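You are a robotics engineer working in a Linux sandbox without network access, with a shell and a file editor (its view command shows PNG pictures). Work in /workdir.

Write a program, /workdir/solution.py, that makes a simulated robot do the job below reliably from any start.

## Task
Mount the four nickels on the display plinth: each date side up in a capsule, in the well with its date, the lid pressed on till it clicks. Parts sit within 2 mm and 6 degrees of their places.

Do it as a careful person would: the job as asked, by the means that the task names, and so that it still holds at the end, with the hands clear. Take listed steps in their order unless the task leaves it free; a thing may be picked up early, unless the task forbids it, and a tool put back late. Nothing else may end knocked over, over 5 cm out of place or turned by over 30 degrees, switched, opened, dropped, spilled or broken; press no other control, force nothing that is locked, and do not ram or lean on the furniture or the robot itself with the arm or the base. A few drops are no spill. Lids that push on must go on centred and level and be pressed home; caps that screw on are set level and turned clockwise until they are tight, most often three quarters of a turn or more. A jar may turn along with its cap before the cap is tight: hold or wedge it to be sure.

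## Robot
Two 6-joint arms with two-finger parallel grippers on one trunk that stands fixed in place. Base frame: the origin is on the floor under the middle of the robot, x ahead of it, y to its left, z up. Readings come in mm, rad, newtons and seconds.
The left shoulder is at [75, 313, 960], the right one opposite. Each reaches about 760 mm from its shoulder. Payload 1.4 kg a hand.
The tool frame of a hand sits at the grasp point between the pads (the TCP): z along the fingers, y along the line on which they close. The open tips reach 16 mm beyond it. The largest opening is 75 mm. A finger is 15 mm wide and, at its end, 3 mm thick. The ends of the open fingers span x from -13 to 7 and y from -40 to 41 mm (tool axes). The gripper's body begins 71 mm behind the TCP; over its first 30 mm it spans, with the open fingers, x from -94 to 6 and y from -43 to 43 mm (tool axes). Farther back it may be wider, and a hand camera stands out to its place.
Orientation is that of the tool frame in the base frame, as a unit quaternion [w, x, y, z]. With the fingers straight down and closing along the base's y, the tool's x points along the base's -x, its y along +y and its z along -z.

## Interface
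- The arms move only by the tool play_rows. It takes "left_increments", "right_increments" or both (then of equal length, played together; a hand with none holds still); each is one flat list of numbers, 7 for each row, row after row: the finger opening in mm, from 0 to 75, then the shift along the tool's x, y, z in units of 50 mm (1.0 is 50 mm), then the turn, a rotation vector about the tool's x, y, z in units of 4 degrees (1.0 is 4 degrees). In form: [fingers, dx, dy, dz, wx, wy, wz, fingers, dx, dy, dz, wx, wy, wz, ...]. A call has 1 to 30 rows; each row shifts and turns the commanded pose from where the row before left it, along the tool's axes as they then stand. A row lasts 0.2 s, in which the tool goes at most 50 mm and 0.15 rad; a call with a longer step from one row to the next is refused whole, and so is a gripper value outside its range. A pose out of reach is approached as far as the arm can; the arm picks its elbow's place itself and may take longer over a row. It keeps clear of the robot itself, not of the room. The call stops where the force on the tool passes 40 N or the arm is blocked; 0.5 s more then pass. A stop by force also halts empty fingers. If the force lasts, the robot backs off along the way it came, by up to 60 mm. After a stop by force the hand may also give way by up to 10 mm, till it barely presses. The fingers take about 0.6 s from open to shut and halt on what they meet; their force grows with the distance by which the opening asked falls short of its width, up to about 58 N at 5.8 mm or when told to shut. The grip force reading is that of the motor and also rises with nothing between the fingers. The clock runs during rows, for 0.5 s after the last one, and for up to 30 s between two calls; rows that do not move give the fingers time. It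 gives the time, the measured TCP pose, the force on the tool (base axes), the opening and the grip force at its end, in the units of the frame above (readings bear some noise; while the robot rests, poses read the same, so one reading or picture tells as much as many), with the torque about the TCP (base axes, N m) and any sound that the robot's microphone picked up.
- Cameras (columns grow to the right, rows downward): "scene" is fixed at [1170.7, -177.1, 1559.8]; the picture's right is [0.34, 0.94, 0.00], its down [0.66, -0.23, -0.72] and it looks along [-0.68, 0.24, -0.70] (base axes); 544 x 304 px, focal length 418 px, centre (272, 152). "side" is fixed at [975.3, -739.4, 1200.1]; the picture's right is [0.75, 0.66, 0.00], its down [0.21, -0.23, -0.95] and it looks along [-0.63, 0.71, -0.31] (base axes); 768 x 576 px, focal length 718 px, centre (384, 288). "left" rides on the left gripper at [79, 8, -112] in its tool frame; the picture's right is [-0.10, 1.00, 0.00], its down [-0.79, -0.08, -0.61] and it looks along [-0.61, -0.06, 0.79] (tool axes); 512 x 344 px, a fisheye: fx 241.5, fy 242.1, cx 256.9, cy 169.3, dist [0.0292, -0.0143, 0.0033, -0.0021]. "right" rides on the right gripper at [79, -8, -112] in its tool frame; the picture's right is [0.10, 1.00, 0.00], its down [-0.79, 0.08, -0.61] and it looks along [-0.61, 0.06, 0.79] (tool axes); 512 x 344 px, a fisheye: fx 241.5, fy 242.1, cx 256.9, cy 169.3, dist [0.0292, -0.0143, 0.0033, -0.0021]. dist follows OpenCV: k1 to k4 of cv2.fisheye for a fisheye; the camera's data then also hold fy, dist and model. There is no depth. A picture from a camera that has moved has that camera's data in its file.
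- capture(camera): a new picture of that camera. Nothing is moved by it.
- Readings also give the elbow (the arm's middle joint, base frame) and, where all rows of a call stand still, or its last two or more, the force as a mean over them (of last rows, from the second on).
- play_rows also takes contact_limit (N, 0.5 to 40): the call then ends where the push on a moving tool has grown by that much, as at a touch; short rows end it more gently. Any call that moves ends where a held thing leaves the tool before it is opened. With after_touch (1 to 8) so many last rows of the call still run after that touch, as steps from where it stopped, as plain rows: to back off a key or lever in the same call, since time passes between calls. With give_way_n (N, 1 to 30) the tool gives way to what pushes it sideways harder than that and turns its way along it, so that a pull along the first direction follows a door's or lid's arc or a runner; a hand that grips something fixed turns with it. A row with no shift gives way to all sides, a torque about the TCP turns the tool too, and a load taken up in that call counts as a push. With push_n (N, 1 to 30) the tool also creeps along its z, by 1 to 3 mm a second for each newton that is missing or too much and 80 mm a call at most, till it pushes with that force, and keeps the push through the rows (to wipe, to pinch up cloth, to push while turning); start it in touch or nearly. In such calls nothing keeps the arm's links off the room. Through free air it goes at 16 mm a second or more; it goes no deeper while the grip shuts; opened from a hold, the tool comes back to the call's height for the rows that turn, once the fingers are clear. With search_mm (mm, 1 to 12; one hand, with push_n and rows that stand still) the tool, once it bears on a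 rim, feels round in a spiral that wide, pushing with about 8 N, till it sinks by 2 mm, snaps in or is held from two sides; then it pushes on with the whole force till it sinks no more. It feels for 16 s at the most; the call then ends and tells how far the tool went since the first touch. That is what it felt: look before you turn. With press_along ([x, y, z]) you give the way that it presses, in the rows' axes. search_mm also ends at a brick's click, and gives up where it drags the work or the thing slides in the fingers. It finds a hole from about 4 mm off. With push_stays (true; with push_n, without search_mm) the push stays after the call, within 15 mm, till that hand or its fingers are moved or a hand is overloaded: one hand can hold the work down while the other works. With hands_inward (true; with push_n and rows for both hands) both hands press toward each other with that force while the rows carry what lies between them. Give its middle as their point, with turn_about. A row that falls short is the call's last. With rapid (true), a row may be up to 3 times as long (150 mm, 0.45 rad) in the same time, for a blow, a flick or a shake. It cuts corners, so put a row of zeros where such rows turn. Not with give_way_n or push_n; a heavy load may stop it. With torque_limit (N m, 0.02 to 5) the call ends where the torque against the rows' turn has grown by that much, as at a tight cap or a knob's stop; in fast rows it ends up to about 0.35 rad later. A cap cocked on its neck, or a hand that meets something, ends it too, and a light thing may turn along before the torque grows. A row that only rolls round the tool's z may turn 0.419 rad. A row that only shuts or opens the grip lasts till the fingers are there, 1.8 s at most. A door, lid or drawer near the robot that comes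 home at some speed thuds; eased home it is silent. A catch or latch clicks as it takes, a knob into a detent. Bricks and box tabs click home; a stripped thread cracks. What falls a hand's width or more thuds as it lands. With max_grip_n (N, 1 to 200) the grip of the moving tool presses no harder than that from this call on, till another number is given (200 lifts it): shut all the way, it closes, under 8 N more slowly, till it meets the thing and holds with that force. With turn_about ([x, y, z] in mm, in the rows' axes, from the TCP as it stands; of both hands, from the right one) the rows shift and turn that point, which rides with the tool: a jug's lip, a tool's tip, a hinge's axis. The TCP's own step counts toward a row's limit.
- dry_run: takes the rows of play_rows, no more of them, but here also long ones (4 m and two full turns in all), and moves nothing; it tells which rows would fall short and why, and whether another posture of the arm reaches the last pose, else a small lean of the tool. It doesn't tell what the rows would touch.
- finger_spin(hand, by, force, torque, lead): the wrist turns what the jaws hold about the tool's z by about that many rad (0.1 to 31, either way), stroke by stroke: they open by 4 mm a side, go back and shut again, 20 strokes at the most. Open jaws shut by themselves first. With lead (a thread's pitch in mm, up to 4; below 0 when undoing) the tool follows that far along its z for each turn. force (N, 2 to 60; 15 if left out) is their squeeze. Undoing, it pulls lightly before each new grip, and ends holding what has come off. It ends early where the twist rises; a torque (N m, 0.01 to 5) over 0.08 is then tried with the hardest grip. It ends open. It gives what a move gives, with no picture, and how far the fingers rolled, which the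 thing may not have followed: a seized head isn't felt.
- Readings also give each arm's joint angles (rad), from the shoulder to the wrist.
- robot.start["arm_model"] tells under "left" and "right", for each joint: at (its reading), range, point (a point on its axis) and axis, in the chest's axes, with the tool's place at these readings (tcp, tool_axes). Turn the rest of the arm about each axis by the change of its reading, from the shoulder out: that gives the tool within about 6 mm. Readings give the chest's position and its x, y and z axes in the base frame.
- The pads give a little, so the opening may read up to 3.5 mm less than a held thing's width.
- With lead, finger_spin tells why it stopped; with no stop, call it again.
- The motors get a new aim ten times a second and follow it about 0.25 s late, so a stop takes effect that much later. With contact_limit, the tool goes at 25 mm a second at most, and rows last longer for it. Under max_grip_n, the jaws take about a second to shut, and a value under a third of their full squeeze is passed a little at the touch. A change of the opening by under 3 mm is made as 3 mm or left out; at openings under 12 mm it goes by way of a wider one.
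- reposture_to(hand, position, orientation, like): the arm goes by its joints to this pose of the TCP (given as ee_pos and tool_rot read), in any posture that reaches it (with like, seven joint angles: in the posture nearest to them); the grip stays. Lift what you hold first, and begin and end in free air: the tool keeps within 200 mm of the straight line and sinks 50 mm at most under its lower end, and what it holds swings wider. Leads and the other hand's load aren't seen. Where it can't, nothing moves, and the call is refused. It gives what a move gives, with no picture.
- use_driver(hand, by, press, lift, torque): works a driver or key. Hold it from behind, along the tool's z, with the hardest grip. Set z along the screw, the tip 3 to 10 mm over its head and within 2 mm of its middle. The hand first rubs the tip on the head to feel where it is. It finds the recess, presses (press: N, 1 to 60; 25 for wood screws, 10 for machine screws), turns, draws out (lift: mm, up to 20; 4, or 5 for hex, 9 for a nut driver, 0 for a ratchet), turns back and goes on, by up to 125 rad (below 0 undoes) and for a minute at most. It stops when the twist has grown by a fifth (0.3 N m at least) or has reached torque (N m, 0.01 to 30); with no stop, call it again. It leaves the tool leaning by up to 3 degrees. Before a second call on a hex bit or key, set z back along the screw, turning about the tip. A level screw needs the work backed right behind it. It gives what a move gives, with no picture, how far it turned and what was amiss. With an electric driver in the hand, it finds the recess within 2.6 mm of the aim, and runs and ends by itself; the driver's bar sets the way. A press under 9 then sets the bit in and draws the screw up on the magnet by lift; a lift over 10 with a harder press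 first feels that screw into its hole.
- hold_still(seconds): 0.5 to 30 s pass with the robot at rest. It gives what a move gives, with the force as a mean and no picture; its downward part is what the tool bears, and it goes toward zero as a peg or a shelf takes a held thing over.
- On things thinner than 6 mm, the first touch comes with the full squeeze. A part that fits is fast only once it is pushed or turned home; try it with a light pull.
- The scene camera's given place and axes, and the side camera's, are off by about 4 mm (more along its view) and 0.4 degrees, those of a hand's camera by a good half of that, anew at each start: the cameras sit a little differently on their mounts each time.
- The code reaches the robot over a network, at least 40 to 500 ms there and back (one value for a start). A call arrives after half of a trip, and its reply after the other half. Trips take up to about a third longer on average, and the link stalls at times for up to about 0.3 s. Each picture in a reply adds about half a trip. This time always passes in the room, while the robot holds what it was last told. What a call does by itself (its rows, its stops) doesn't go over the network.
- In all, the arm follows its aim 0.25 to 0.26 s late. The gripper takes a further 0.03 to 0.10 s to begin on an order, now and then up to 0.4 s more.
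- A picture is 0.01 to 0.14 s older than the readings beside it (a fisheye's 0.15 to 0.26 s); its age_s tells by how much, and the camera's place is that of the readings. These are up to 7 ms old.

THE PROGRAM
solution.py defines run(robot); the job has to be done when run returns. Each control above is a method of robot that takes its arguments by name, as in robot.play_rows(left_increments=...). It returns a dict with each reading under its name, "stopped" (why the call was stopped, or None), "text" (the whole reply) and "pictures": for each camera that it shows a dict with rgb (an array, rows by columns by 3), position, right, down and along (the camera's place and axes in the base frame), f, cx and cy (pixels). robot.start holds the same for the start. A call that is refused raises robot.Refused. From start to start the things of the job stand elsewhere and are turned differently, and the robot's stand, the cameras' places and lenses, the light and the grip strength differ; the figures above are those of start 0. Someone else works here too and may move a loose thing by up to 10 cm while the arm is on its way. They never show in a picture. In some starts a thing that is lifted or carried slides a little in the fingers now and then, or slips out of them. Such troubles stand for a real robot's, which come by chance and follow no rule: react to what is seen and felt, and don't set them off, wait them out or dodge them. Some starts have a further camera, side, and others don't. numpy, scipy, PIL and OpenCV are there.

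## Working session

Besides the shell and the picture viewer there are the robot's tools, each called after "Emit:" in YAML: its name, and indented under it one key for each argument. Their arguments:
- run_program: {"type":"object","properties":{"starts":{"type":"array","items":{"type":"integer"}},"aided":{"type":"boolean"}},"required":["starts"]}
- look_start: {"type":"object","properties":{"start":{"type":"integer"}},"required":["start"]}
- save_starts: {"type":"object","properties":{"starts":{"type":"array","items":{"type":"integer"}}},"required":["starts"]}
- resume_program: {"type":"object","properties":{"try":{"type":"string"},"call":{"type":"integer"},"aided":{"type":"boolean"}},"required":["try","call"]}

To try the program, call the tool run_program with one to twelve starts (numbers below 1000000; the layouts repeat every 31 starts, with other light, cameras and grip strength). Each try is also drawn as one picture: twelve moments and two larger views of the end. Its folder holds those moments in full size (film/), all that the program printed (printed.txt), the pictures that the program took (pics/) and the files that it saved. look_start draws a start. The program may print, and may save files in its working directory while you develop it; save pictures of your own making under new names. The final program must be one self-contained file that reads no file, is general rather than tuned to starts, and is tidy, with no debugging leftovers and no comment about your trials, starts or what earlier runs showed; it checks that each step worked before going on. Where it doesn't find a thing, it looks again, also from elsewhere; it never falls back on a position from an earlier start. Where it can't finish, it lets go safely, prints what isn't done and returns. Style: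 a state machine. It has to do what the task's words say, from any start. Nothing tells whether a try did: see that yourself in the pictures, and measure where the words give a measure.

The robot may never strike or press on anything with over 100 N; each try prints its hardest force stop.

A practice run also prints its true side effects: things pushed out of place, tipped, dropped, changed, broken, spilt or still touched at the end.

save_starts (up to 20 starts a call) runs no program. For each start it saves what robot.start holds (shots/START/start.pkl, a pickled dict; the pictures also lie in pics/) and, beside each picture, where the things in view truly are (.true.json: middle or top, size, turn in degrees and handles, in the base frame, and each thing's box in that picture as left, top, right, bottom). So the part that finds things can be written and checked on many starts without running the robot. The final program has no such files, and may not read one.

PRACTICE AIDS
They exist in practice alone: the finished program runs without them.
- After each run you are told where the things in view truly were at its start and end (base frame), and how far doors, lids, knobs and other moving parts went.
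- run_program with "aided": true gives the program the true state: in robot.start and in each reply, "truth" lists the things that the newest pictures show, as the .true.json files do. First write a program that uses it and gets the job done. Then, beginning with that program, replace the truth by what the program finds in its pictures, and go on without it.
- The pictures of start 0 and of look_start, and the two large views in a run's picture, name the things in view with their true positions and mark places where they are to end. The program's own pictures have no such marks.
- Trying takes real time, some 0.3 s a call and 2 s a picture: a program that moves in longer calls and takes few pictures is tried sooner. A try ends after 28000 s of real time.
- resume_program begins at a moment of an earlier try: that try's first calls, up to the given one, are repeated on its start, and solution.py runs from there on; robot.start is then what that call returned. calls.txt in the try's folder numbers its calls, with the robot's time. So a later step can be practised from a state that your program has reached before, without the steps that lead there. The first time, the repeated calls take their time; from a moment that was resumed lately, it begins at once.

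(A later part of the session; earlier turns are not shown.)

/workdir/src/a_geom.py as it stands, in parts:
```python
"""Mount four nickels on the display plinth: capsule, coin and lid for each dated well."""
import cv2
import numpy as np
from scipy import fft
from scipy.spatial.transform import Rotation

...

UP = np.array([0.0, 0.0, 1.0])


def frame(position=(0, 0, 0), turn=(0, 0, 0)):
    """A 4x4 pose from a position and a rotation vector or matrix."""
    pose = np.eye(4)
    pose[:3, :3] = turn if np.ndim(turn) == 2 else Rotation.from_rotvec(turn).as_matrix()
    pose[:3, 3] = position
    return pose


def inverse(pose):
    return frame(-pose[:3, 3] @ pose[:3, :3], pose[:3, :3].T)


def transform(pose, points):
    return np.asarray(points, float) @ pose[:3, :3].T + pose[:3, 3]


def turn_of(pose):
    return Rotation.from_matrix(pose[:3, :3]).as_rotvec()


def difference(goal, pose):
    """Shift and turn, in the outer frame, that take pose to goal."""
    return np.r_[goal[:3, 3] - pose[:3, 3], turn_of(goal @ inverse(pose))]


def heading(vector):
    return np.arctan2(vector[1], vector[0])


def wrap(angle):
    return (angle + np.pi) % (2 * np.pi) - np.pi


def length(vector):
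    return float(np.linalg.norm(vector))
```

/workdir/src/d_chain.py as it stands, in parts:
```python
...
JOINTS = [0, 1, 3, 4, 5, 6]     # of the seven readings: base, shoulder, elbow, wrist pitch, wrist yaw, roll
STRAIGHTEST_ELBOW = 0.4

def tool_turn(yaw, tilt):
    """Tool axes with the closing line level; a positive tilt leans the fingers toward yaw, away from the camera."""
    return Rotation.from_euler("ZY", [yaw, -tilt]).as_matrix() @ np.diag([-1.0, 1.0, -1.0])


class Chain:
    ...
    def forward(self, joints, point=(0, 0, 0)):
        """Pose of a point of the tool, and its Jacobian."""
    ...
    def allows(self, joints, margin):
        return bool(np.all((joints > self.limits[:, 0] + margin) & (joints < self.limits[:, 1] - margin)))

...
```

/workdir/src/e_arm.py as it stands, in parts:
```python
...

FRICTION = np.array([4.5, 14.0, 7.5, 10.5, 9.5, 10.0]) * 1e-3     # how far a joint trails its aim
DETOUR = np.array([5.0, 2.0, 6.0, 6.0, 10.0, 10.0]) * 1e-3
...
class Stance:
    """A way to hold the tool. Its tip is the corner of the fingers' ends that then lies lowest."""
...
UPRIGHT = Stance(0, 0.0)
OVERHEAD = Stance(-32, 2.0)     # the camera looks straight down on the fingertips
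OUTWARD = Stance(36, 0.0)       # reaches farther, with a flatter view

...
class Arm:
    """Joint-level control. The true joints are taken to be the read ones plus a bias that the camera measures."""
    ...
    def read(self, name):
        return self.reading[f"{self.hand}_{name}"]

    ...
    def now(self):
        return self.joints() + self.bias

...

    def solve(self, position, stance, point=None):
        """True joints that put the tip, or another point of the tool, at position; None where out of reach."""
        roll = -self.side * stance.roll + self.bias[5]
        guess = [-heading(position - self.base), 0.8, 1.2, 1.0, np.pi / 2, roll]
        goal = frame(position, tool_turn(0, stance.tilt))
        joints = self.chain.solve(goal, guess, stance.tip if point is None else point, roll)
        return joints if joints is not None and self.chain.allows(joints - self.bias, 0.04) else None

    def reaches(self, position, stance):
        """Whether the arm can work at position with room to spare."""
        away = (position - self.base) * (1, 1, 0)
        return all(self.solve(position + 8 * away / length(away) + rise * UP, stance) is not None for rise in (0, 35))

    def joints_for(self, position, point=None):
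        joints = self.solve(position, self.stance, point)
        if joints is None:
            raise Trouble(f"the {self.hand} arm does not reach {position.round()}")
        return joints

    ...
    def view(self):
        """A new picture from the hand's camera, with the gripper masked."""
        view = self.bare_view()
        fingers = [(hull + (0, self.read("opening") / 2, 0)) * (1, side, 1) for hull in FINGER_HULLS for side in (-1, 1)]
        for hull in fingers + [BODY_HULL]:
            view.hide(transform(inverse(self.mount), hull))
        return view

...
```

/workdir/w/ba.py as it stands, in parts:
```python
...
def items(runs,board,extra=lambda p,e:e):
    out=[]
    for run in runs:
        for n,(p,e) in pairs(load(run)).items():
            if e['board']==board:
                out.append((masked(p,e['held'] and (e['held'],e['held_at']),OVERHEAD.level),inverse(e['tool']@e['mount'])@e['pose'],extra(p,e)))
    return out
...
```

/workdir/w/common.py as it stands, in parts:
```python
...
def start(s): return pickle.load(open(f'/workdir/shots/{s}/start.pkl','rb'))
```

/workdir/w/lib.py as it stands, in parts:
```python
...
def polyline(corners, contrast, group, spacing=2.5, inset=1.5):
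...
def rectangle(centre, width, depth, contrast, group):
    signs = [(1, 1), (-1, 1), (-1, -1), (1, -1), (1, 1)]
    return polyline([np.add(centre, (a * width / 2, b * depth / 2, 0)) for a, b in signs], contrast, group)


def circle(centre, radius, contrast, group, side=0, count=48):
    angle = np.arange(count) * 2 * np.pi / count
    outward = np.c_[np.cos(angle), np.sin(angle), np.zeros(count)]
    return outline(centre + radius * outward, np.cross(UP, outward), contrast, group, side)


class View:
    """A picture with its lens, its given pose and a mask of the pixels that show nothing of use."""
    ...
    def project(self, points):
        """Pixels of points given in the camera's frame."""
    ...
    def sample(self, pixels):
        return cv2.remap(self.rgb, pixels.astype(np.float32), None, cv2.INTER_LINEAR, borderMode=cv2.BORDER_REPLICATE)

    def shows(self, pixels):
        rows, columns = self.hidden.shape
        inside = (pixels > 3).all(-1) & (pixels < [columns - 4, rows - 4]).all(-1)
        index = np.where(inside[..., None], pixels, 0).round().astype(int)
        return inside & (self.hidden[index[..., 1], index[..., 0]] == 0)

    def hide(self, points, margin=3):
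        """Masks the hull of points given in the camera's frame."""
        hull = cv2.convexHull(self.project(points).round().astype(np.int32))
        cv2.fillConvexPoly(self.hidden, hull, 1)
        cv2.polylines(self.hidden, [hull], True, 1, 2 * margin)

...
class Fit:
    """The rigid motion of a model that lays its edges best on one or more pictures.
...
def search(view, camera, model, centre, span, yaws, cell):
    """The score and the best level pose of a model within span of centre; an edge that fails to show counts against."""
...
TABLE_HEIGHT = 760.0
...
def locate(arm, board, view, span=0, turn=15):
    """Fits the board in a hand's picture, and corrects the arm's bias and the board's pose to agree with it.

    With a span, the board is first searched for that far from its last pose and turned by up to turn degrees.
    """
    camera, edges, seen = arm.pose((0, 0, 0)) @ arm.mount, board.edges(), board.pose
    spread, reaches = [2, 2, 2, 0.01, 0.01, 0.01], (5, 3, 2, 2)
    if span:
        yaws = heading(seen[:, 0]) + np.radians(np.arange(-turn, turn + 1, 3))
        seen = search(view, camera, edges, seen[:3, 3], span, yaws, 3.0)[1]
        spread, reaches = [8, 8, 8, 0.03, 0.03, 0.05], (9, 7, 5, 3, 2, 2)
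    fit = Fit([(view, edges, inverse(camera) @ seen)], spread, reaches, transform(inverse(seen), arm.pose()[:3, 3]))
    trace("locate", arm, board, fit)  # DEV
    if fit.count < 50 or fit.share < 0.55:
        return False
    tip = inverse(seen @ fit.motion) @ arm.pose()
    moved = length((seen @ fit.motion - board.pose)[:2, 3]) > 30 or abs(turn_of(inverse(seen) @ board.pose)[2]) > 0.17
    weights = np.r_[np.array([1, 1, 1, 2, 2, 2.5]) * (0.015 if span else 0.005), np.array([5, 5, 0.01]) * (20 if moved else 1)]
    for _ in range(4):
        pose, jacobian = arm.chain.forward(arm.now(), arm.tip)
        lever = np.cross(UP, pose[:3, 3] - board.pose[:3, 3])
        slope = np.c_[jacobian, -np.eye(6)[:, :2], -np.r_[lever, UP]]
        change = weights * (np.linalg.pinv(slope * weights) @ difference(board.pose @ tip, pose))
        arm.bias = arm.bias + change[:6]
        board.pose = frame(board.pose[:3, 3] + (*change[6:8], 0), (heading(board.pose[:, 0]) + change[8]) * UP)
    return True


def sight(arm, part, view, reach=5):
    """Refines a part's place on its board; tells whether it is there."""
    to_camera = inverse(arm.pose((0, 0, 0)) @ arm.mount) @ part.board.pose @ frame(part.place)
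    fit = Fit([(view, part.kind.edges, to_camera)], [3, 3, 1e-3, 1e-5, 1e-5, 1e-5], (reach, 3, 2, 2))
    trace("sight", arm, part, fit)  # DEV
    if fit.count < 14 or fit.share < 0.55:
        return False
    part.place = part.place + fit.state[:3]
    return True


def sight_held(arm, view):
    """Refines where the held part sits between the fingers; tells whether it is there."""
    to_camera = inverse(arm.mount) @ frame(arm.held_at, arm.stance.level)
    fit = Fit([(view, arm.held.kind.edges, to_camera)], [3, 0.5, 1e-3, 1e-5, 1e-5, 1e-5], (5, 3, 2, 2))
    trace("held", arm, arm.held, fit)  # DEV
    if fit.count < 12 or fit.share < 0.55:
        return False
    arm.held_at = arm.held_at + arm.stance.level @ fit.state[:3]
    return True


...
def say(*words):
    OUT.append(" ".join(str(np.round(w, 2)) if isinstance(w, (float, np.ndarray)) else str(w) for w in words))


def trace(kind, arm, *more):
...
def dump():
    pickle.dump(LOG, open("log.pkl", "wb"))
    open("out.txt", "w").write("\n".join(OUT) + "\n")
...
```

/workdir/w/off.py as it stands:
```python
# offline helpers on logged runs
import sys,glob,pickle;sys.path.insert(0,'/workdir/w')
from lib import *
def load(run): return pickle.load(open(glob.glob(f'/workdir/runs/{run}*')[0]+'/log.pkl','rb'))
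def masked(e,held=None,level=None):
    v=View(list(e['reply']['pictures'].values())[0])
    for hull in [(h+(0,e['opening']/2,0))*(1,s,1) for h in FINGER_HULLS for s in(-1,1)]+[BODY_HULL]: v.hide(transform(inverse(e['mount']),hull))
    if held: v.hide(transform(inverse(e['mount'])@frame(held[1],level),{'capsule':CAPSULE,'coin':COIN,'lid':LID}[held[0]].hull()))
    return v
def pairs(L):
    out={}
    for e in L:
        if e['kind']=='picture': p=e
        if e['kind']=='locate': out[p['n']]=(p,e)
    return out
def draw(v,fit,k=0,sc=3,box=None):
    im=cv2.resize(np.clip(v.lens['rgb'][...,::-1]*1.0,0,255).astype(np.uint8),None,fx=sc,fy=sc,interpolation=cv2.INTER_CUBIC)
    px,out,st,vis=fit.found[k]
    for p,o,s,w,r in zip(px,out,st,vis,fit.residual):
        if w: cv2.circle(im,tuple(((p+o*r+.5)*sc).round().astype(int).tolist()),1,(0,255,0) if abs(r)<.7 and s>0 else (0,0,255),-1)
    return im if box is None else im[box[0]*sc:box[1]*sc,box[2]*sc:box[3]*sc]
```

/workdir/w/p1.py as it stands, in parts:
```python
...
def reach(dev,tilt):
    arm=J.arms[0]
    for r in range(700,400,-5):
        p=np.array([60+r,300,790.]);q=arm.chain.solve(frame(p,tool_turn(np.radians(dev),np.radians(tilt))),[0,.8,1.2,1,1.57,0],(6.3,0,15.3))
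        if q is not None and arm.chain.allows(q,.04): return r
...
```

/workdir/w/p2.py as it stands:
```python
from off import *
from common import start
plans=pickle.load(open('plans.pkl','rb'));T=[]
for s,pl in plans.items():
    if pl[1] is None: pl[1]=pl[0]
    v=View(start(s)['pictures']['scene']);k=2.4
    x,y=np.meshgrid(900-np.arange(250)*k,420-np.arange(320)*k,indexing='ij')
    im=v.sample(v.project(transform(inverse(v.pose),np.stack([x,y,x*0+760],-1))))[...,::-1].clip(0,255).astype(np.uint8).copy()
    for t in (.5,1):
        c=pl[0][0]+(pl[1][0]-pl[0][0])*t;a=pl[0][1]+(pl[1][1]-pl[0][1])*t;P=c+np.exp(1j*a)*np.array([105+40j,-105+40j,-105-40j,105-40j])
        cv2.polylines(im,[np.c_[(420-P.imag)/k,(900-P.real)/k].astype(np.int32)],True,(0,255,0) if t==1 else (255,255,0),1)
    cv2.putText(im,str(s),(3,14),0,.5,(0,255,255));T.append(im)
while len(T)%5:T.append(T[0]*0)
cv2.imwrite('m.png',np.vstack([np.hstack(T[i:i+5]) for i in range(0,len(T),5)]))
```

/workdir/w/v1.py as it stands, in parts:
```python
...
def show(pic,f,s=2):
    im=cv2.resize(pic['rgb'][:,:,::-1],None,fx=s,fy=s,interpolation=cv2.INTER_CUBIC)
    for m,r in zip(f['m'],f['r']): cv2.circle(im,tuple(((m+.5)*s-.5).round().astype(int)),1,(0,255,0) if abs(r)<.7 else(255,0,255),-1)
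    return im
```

```bash
cd /workdir; python - <<'E'
p='src/a_geom.py';s=open(p).read()
s=s.replace('''import cv2
import numpy as np
from scipy import fft
''','''import itertools

import cv2
import numpy as np
from scipy import fft, ndimage
''')
s+='''def level(x, y, yaw):
    """A pose on the table."""
    return frame((x, y, TABLE_HEIGHT), yaw * UP)


def flat(pose):
    return np.array([pose[0, 3], pose[1, 3], heading(pose[:, 0])])


'''
s=s.replace("UP = np.array([0.0, 0.0, 1.0])\n","UP = np.array([0.0, 0.0, 1.0])\nTABLE_HEIGHT = 760.0\n")
open(p,'w').write(s.rstrip('\n')+'\n')
p='src/e_arm.py';s=open(p).read()
s=s.replace("Stance(-32, 2.0)     # the camera looks straight down on the fingertips\nOUTWARD = Stance(36, 0.0)       # reaches farther, with a flatter view","Stance(-35, 2.0)     # reaches far, and the camera looks straight down on the fingertips")
a=s.index("    def reaches(self");b=s.index("    def joints_for")
s=s[:a]+'''    def spare(self, position):
        """How much farther than position the arm could work, in the overhead stance."""
        away = (position - self.base) * (1, 1, 0)
        near, far = 450.0, 700.0
        for _ in range(8):
            radius = (near + far) / 2
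            spot = self.base * (1, 1, 0) + radius * away / length(away) + (TABLE_HEIGHT + 15) * UP
            near, far = (near, radius) if self.solve(spot, OVERHEAD) is None else (radius, far)
        return near - RESERVE - length(away)

    def stance_for(self, position, yaw, tilt_degrees):
        """The stance that gives the tool this yaw and tilt with its tip at position; None where out of reach."""
        guess = [-heading(position - self.base), 0.8, 1.2, 1.0, np.pi / 2, 0]
        goal = frame(position, tool_turn(yaw, np.radians(tilt_degrees)))
        joints = self.chain.solve(goal, guess, Stance(tilt_degrees, 0).tip)
        if joints is None or not self.chain.allows(joints - self.bias, 0.2):
            return None
        return Stance(tilt_degrees, -self.side * (joints - self.bias)[5])

'''+s[b:]
s=s.replace("FRICTION = np.array","RESERVE = 12.0      # of the reach, for what the camera may yet correct\nFRICTION = np.array",1)
open(p,'w').write(s)
p='src/d_chain.py';s=open(p).read()
s=s.replace("STRAIGHTEST_ELBOW = 0.4","STRAIGHTEST_ELBOW = 0.25")
open(p,'w').write(s)
E
cat > src/c_things.py <<'E'


# ------------------------------------------------------------------ the things of the job
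# A board's frame lies under its middle on the table, x along its length. A part's place is the middle of its underside.

RED, BLUE, YELLOW, BLUISH = (1, 0, 0), (0, 0, 1), (0.7, 0.7, -1.4), (-1, -0.3, 1.3)
LIGHT, DARK, ANY = (0.33, 0.34, 0.33), (-0.33, -0.34, -0.33), (0, 0, 0)
ROW = [np.array([x, 12.0, 0.0]) for x in (-75, -25, 25, 75)]      # wells, and the coins' pedestals
SQUARE = [np.array([x, y, 0.0]) for x in (-28, 28) for y in (-30, 30)]
PLINTH_TOP, WELL_RADIUS, WELL_DEPTH, BOARD_TOP, PEDESTAL_TOP = 18.0, 15.9, 2.1, 8.0, 19.0


class Kind:
    """Sizes of a part.

    grip is the height of the fingertips over its underside, hollow how far it sinks over a narrow support; waits and
    ends are the heights of its underside on its board and in a well, released that of the fingertips as they let it go.
    """

    def __init__(self, name, radius, height, grip, hollow, waits, released, ends, rings):
        self.name, self.radius, self.height, self.grip, self.hollow = name, radius, height, grip, hollow
        self.waits, self.released, self.ends = waits, released, ends
        self.edges = np.vstack([circle((0, 0, z), r, contrast, 2 + k) for k, (r, z, contrast) in enumerate(rings)])

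    def __reduce__(self):  # DEV
        return self.name.upper()  # DEV

    def hull(self):
        return np.vstack([circle((0, 0, z), self.radius + 0.5, ANY, 0, count=16)[:, :3] for z in (0, self.height)])


CAPSULE = Kind("capsule", 15.5, 6, 1.8, 0, 17.0, 19.3, 15.5, [(10.95, 5.0, LIGHT), (14.2, 6.0, DARK)])
COIN = Kind("coin", 10.6, 2, -1.0, 0, 19.0, 22.2, 18.0, [(10.6, 2, ANY)])
LID = Kind("lid", 17.3, 4, -0.7, 3, 19.0, 20.0, 18.5, [(17.6, 2.5, BLUE)])
BLURRED_CAPSULE = np.vstack([circle((0, 0, 4.5), 9.3, LIGHT, 2), circle((0, 0, 4.5), 16, DARK, 3)])


class Part:
    def __init__(self, kind, board, place):
        self.kind, self.board, self.place = kind, board, np.array(place, float)

    def position(self):
        return transform(self.board.pose, self.place)


class Board:
    def __init__(self, name):
        self.name, self.pose, self.parts = name, None, []
        self.size = np.array({"plinth": (210, 80), "coin": (200, 62)}.get(name, (100, 110)))
        label = {"plinth": (0, -36, PLINTH_TOP), "coin": (0, -31.7, BOARD_TOP + 0.6)}.get(name)
        self.labels = [seat + label for seat in ROW] if label else []
        self.dates = [(0.0, None)] * len(self.labels)       # the sharpest picture of each label
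        for kind, seats in ((COIN, ROW), (CAPSULE, SQUARE), (LID, SQUARE)):
            if kind.name == name:
                self.parts = [Part(kind, self, seat + kind.waits * UP) for seat in seats]

    def hull(self):
        return [(x * self.size[0] / 2, y * self.size[1] / 2, z) for x in (-1, 1) for y in (-1, 1) for z in (0, 22)]

    def parts_at(self, seat):
        return [part for part in self.parts if length((part.place - seat)[:2]) < 25]

    def edges(self, from_afar=False):
        """What shows of the board, with the parts that it now carries."""
        if self.name == "plinth":
            edges = [rectangle(label, 44, 18, RED, 0) for label in self.labels]
            top = rectangle(PLINTH_TOP * UP, 206.3, 76.2, BLUISH, 3)[::2]
            edges.append(top[top[:, 1] > -37])
            for seat in ROW:
                if not self.parts_at(seat):
                    edges.append(circle(seat + PLINTH_TOP * UP, WELL_RADIUS, RED, 1, 1))
                    edges.append(circle(seat + (PLINTH_TOP - WELL_DEPTH) * UP, WELL_RADIUS, RED, 2, -1))
            return np.vstack(edges)
        rim = rectangle(BOARD_TOP * UP, *self.size, YELLOW, 0)
        if self.name == "coin":
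            labels = np.vstack([rectangle(label, 44.7, 18, BLUE, 1) for label in self.labels])
            return np.vstack([labels[labels[:, 1] > -28], rim[rim[:, 1] > -7]])
        own = [part for part in self.parts if part.kind.name == self.name]
        return np.vstack([rim] + [(BLURRED_CAPSULE if from_afar and part.kind is CAPSULE else part.kind.edges)[::2]
                                  + np.r_[part.place, np.zeros(8)] for part in own])
E
cat > src/g_plan.py <<'E'


# ------------------------------------------------------------------ where to slide the plinth when a well is out of reach
# Poses are (x, y, yaw) as the scene camera sees them.

GYRATION = 80.0         # turns the plinth's yaw into a length
ALLOWED_SHIFT, ALLOWED_TURN = 50.0, np.radians(30)
COMFORT = 12.0          # a margin beyond which nothing is gained
CELL, SHIFT_CELLS, RIM_CELLS, TURNS = 4.0, 48, 30, np.radians(np.arange(-93, 94, 3))


def leeway(home, x, y, yaw):
    """How far a pose lies inside what still counts as the plinth's own place."""
    return np.minimum(ALLOWED_SHIFT - np.hypot(x - home[0], y - home[1]),
                      GYRATION * (ALLOWED_TURN - np.abs(wrap(yaw - home[2]))))


class Room:
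    """The free table around the plinth: where there is no board and the picture shows no sharp edge."""

    def __init__(self, view, poses):
        plinth, self.start = next((board, flat(pose)) for board, pose in poses.items() if board.name == "plinth")
        self.middle = SHIFT_CELLS + RIM_CELLS
        axis = np.arange(-self.middle, self.middle + 1) * CELL
        ground = np.stack(np.meshgrid(axis + self.start[0], axis + self.start[1], TABLE_HEIGHT, indexing="ij"), -1)[:, :, 0]
        taken = np.zeros(ground.shape[:2], bool)
        for board, pose in poses.items():
            view.hide(transform(inverse(view.pose) @ pose, board.hull()), 6)
            if board is not plinth:
                taken |= (np.abs(transform(inverse(pose), ground)[..., :2]) < board.size / 2).all(-1)
        pixels = view.project(transform(inverse(view.pose), ground))
        shade = cv2.GaussianBlur(np.log(view.sample(pixels) + 30), (0, 0), 0.8)
        taken |= (np.hypot(*np.gradient(shade, axis=(0, 1))).max(2) > 0.16) & view.shows(pixels)
        self.gap = np.maximum(ndimage.distance_transform_edt(~taken) - 0.5, 0) * CELL
        self.rim = polyline(np.array(plinth.hull())[[0, 2, 6, 4, 0]], ANY, 0, spacing=7, inset=0)[:, :3]

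    def gap_at(self, points):
        cells = ((points[..., :2] - self.start[:2]) / CELL).round().astype(int) + self.middle
        return self.gap[tuple(np.clip(cells, 0, 2 * self.middle).T)]

    def best_pose(self, home, seats, circles, stay_home):
        """The margin and the pose, at the end of a free straight slide, that brings each seat into a circle of reach."""
        side = 2 * SHIFT_CELLS + 1
        gaps = np.full((len(TURNS), side, side), np.inf)
        for layer, turn in zip(gaps, TURNS):
            for i, j in (transform(frame(turn=(self.start[2] + turn) * UP), self.rim)[:, :2] / CELL).round().astype(int):
                np.minimum(layer, self.gap[RIM_CELLS + i:, RIM_CELLS + j:][:side, :side], out=layer)
        origin = np.array([len(TURNS) // 2, SHIFT_CELLS, SHIFT_CELLS])[:, None]
        steps = np.indices(gaps.shape).reshape(3, -1) - origin
        x, y, yaw = self.start[:, None] + steps[[1, 2, 0]] * np.array([CELL, CELL, TURNS[1] - TURNS[0]])[:, None]
        margin = np.minimum(leeway(home, x, y, yaw) if stay_home else np.inf, np.full(len(x), COMFORT))
        for seat in seats:
            spot = x + 1j * y + np.exp(1j * yaw) * complex(*seat[:2])
            margin = np.minimum(margin, np.max([radius - np.abs(spot - complex(*centre[:2])) for centre, radius in circles], 0))
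        wanted = np.clip(gaps[tuple(origin)], 3, COMFORT)
        for share in np.linspace(0, 1, 17)[1:]:
            gap = gaps[tuple(origin + (share * steps).round().astype(int))]
            margin = np.minimum(margin, np.where(gap > 0, COMFORT * gap / wanted, -np.inf))
        best = np.argmax(margin - 0.04 * (np.hypot(x - home[0], y - home[1]) + GYRATION * np.abs(wrap(yaw - home[2]))))
        return margin[best], np.array([x[best], y[best], yaw[best]])


class Pinch:
    """A hold on the plinth: one finger in an empty well, the other on the outside, toward side."""

    def __init__(self, arm, seat, side, plinth):
        outer = np.where(side, side * np.r_[plinth.size / 2, 0], seat)
        inner = seat + WELL_RADIUS * side
        self.arm, self.side, self.width = arm, side, length(outer - inner)
        self.place, self.outside = (inner + outer) / 2 + (PLINTH_TOP - WELL_DEPTH) * UP, outer + 12 * side

    def stance(self, pose, tilt_degrees):
        """The stance that holds the plinth at pose, with some reach to spare; None if there is none."""
        away = (transform(pose, self.place) - self.arm.base) * (1, 1, 0)
        yaw = heading(away) + wrap(2 * (heading(pose[:3, :3] @ self.side) + np.pi / 2 - heading(away))) / 2
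        return self.arm.stance_for(transform(pose, self.place) + 8 * away / length(away), yaw, tilt_degrees)
E
cat > src/f_world.py <<'E'


# ------------------------------------------------------------------ keeping track of boards and parts

def find_boards(view, camera, boards, others):
    """Searches a picture for boards one after another; gives the score and the pose of each."""
    unmasked, found = view.hidden.copy(), {}
    for board in others:
        view.hide(transform(inverse(camera) @ board.pose, board.hull()), 1)
    for board in boards:
        yaws = np.radians(np.arange(0, 360, 4))
        if not board.labels and len(board.parts) == len(SQUARE):
            yaws = yaws[:45]
        found[board] = search(view, camera, board.edges(from_afar=True), (520, 0, TABLE_HEIGHT), 450, yaws, 3.5)
        view.hide(transform(inverse(camera) @ found[board][1], board.hull()), 1)
    view.hidden = unmasked
    return found


def follow(view, board, pose, span):
    """The pose of a board that a fixed camera sees within span of where it was; None if it does not show."""
    yaws = flat(pose)[2] + np.radians(np.arange(-15, 16, 2))
    pose = search(view, view.pose, board.edges(from_afar=True), pose[:3, 3], span, yaws, 3.0)[1]
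    fit = Fit([(view, board.edges(), inverse(view.pose) @ pose)], [5, 5, 1e-3, 1e-5, 1e-5, 0.05], (4, 3, 2, 2))
    say("  follow", board.name, fit.count, fit.share)  # DEV
    return level(*flat(pose @ fit.motion)) if fit.count > 100 and fit.share > 0.6 else None


def locate(arm, board, view, span=0, turn=15):
    """Fits the board in a hand's picture, and corrects the arm's bias and the board's pose to agree with it.

    With a span, the board is first searched for that far from its last pose and turned by up to turn degrees.
    """
    camera, edges, seen = arm.camera(), board.edges(), board.pose
    spread, reaches = [2, 2, 2, 0.01, 0.01, 0.01], (5, 3, 2, 2)
    if span:
        yaws = heading(seen[:, 0]) + np.radians(np.arange(-turn, turn + 1, 3))
        seen = search(view, camera, board.edges(from_afar=True), seen[:3, 3], span, yaws, 3.0)[1]
        spread, reaches = [8, 8, 8, 0.03, 0.03, 0.05], (9, 7, 5, 3, 2, 2)
    fit = Fit([(view, edges, inverse(camera) @ seen)], spread, reaches, transform(inverse(seen), arm.pose()[:3, 3]))
    trace("locate", arm, board, fit)  # DEV
    if fit.count < 50 or fit.share < 0.55:
        return False
    tip = inverse(seen @ fit.motion) @ arm.pose()
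    moved = length((seen @ fit.motion - board.pose)[:2, 3]) > 30 or abs(turn_of(inverse(seen) @ board.pose)[2]) > 0.17
    weights = np.r_[np.array([1, 1, 1, 2, 2, 2.5]) * (0.015 if span else 0.005), np.array([5, 5, 0.01]) * (20 if moved else 1)]
    for _ in range(4):
        pose, jacobian = arm.chain.forward(arm.now(), arm.tip)
        lever = np.cross(UP, pose[:3, 3] - board.pose[:3, 3])
        slope = np.c_[jacobian, -np.eye(6)[:, :2], -np.r_[lever, UP]]
        change = weights * (np.linalg.pinv(slope * weights) @ difference(board.pose @ tip, pose))
        arm.bias = arm.bias + change[:6]
        board.pose = level(*flat(board.pose) + change[6:])
    return True


def note_dates(arm, board, view):
    """Keeps a flattened picture of each label that shows wholly and larger than before."""
    grid = np.stack(np.meshgrid(np.arange(-20.5, 20.6, 0.25), np.arange(7.5, -7.6, -0.25), 0), -1)[:, :, 0]
    for k, label in enumerate(board.labels):
        pixels = view.project(transform(inverse(arm.camera()) @ board.pose, grid + label))
        scale = min(length(pixels[0, -1] - pixels[0, 0]) / 41, length(pixels[-1, 0] - pixels[0, 0]) / 15)
        if scale > board.dates[k][0] and view.shows(pixels).all():
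            board.dates[k] = (scale, view.sample(pixels).mean(2))


def sight(arm, part, view, reach=5):
    """Refines a part's place on its board; tells whether it is there."""
    to_camera = inverse(arm.camera()) @ part.board.pose @ frame(part.place)
    fit = Fit([(view, part.kind.edges, to_camera)], [3, 3, 1e-3, 1e-5, 1e-5, 1e-5], (reach, 3, 2, 2))
    trace("sight", arm, part, fit)  # DEV
    if fit.count < 14 or fit.share < 0.55:
        return False
    part.place = part.place + fit.state[:3]
    return True


def sight_held(arm, view):
    """Refines where the held part sits between the fingers; tells whether it is there."""
    to_camera = inverse(arm.mount) @ frame(arm.held_at, arm.stance.level)
    fit = Fit([(view, arm.held.kind.edges, to_camera)], [3, 0.5, 1e-3, 1e-5, 1e-5, 1e-5], (5, 3, 2, 2))
    trace("held", arm, arm.held, fit)  # DEV
    if fit.count < 12 or fit.share < 0.55:
        return False
    arm.held_at = arm.held_at + arm.stance.level @ fit.state[:3]
    return True
E
python - <<'E'
p='/workdir/src/e_arm.py';s=open(p).read()
s=s.replace('''    def solve(self, position, stance, point=None):''','''    def camera(self):
        return self.pose((0, 0, 0)) @ self.mount

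    def solve(self, position, stance, point=None):''')
open(p,'w').write(s)
E
git -C /workdir status >/dev/null 2>&1 || echo nogit; mv src/g_job.py w/g_job_old.py; sh w/build.sh; cd w; cat > p4.py <<'E'
from off import *
from common import start
import time
def one(s):
    R=type('R',(),{'start':start(s)});arms=[Arm(R,'left'),Arm(R,'right')];Bs=[Board(n) for n in('plinth','coin','capsule','lid')];P=Bs[0]
    v=View(R.start['pictures']['scene']);t=time.time()
    f=max((find_boards(v,v.pose,o,[]) for o in(Bs,[Bs[k] for k in(0,1,3,2)])),key=lambda f:sum(x[0] for x in f.values()))
    poses={b:follow(v,b,f[b][1],10) for b in Bs};o=f'{s:2} '+''.join('!' if p is None else '' for p in poses.values());poses={b:f[b][1] if p is None else p for b,p in poses.items()}
    x,y,a=pickle.load(open('lays.pkl','rb'))[s%31]['plinth'];off=poses[P][:3,3]-(x,y,760)
    c=poses[P][:3,3];circles=[(a.base+off,length((c-a.base)[:2])+a.spare(c)) for a in arms];home=flat(poses[P]);t1=time.time()
    sp=[max(r-length((transform(poses[P],w)-b)[:2]) for b,r in circles) for w in ROW];h=int(np.argmax(sp))
    if min(sp)>0: return o+f'stay {min(sp):.0f} R {circles[0][1]:.0f}',[]
    room=Room(v,poses);fm=lambda m,g:f'm{m:.0f} {(g-home)[:2].round()} {np.degrees(g-home)[2]:.0f} '
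    def pin(now,g,ws):
        out=[]
        for a in arms:
            for w in ws:
                for side in [(0,-1,0)]+([(np.sign(ROW[w][0]),0,0)] if w in(0,3) else []):
                    p=Pinch(a,ROW[w],np.array(side,float),P)
                    for tl in(36,42,46):
                        n=0
                        for sh in np.linspace(0,1,5):
                            if p.stance(frame(-off)@level(*now+sh*(g-now)),tl) is None:break
                            n+=1
                        out.append((n,-tl,round(p.width),a.hand[0],w,int(room.gap_at(transform(level(*now),p.outside)))))
        return max(out)
    m,g=room.best_pose(home,ROW,circles,True)
    if m>6: return o+'small '+fm(m,g)+str(pin(home,g,range(4))),[home,g]
    o+=f'({m:.0f}) ';m,g=room.best_pose(home,[w for k,w in enumerate(ROW) if k!=h],circles,False);o+='big '+fm(m,g)+str(pin(home,g,range(4)))
    v.hide(transform(inverse(v.pose)@poses[P],P.hull()),6);poses[P]=level(*g);room=Room(v,poses);m,g2=room.best_pose(home,[ROW[h]],circles,True)
    return o+' back '+fm(m,g2)+str(pin(g,g2,[h]))+f' {t1-t:.0f}s {time.time()-t1:.0f}s',[home,g,g2]
from multiprocessing import Pool
r=list(Pool(2).imap(one,range(40)))
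print('\n'.join(x[0] for x in r))
pickle.dump({s:[(p[0]+1j*p[1],p[2]) for p in x[1]] for s,x in enumerate(r) if x[1] and s<31},open('plans.pkl','wb'))
E
time python p4.py; python p2.py
```

```text
nogit
 0 (1) big m12 [-72.  20.] 15 (5, -36, 36, 'r', 0, 134) back m12 [0. 0.] 0 (5, -36, 36, 'r', 0, 86) 3s 1s
 1 stay 79 R 601
 2 (-21) big m12 [-92. -28.] -51 (5, -36, 14, 'r', 0, 75) back m12 [-20. -12.] -0 (5, -36, 14, 'r', 0, 55) 3s 2s
 3 small m12 [-36. -12.] -21 (5, -36, 36, 'l', 3, 105)
 4 small m12 [-36. -12.] -9 (5, -36, 36, 'r', 3, 86)
 5 small m11 [-36.  12.] 18 (5, -36, 36, 'l', 1, 134)
 6 small m12 [-36. -12.] 0 (5, -36, 36, 'l', 3, 81)
 7 small m12 [-28.  16.] 0 (5, -36, 36, 'l', 3, 90)
 8 (-14) big m10 [-28. -60.] 84 (4, -36, 36, 'r', 0, 62) back m12 [ 4. -8.] 0 (3, -36, 14, 'r', 0, 19) 3s 1s
 9 small m12 [-28.  16.] 0 (5, -36, 36, 'r', 3, 71)
10 stay 17 R 601
11 (-1) big m12 [-72.  16.] -3 (5, -36, 14, 'l', 0, 63) back m12 [-24.  12.] 0 (5, -36, 36, 'l', 0, 10) 3s 1s
12 (-14) big m12 [-84. -32.] -39 (5, -36, 36, 'l', 3, 105) back m12 [-4.  4.] 0 (5, -36, 36, 'l', 3, 99) 3s 1s
13 (2) big m12 [-28.   8.] 42 (5, -36, 36, 'r', 0, 83) back m12 [0. 0.] -0 (5, -36, 36, 'r', 0, 119) 3s 2s
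14 (-7) big m12 [-40.   8.] -72 (5, -36, 36, 'l', 3, 70) back m12 [0. 0.] 360 (3, -46, 36, 'l', 3, 34) 3s 2s
15 (-12) big m12 [-104.  -16.] -27 (5, -36, 36, 'l', 1, 137) back m12 [0. 0.] 0 (5, -36, 36, 'l', 0, 15) 3s 1s
16 stay 101 R 601
17 stay 36 R 602
18 (-9) big m12 [-88. -20.] 0 (5, -42, 14, 'r', 0, 102) back m12 [-32.  20.] 21 (5, -36, 14, 'l', 3, 81) 3s 1s
19 stay 5 R 601
20 (-6) big m12 [-40. -20.] -57 (5, -36, 36, 'l', 3, 70) back m12 [0. 0.] 360 (2, -36, 14, 'r', 3, 22) 3s 2s
21 (-0) big m12 [-80.  12.] 0 (5, -36, 36, 'r', 3, 64) back m12 [0. 0.] 0 (5, -36, 36, 'r', 3, 51) 3s 2s
22 stay 100 R 601
23 small m8 [-40.  12.] 24 (5, -36, 36, 'r', 3, 70)
24 stay 43 R 601
25 stay 126 R 601
26 small m12 [-16.  -4.] 0 (5, -36, 36, 'r', 3, 78)
27 stay 16 R 601
28 (-18) big m12 [-88. 100.] 21 (5, -42, 14, 'r', 3, 78) back m10 [-36. -12.] -15 (5, -36, 14, 'r', 3, 74) 3s 1s
29 stay 45 R 601
30 (-26) big m12 [-72.   0.] -81 (3, -42, 36, 'r', 3, 86) back m12 [0. 0.] 360 (2, -36, 14, 'r', 3, 41) 3s 2s
31 (1) big m12 [-76.  16.] 12 (5, -36, 36, 'r', 0, 137) back m12 [0. 0.] -0 (5, -36, 36, 'r', 0, 82) 3s 1s
32 stay 79 R 601
33 (-21) big m12 [-92. -28.] -51 (5, -36, 14, 'r', 0, 75) back m12 [-20. -12.] 0 (5, -36, 14, 'r', 0, 55) 3s 1s
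34 small m12 [-36. -12.] -21 (5, -36, 36, 'l', 3, 87)
35 small m12 [-36. -12.] -9 (5, -36, 36, 'r', 3, 90)
36 small m10 [-36.   8.] 18 (5, -36, 36, 'l', 1, 138)
37 small m12 [-36. -12.] 0 (5, -36, 36, 'l', 3, 80)
38 small m12 [-24.  24.] 0 (5, -36, 36, 'l', 3, 86)
39 (-10) big m12 [-28. -40.] 90 (4, -36, 36, 'r', 0, 66) back m12 [0. 0.] -0 (3, -36, 14, 'r', 0, 44) 3s 1s
real	1m16.024s
user	2m16.403s
sys	0m6.260s
```

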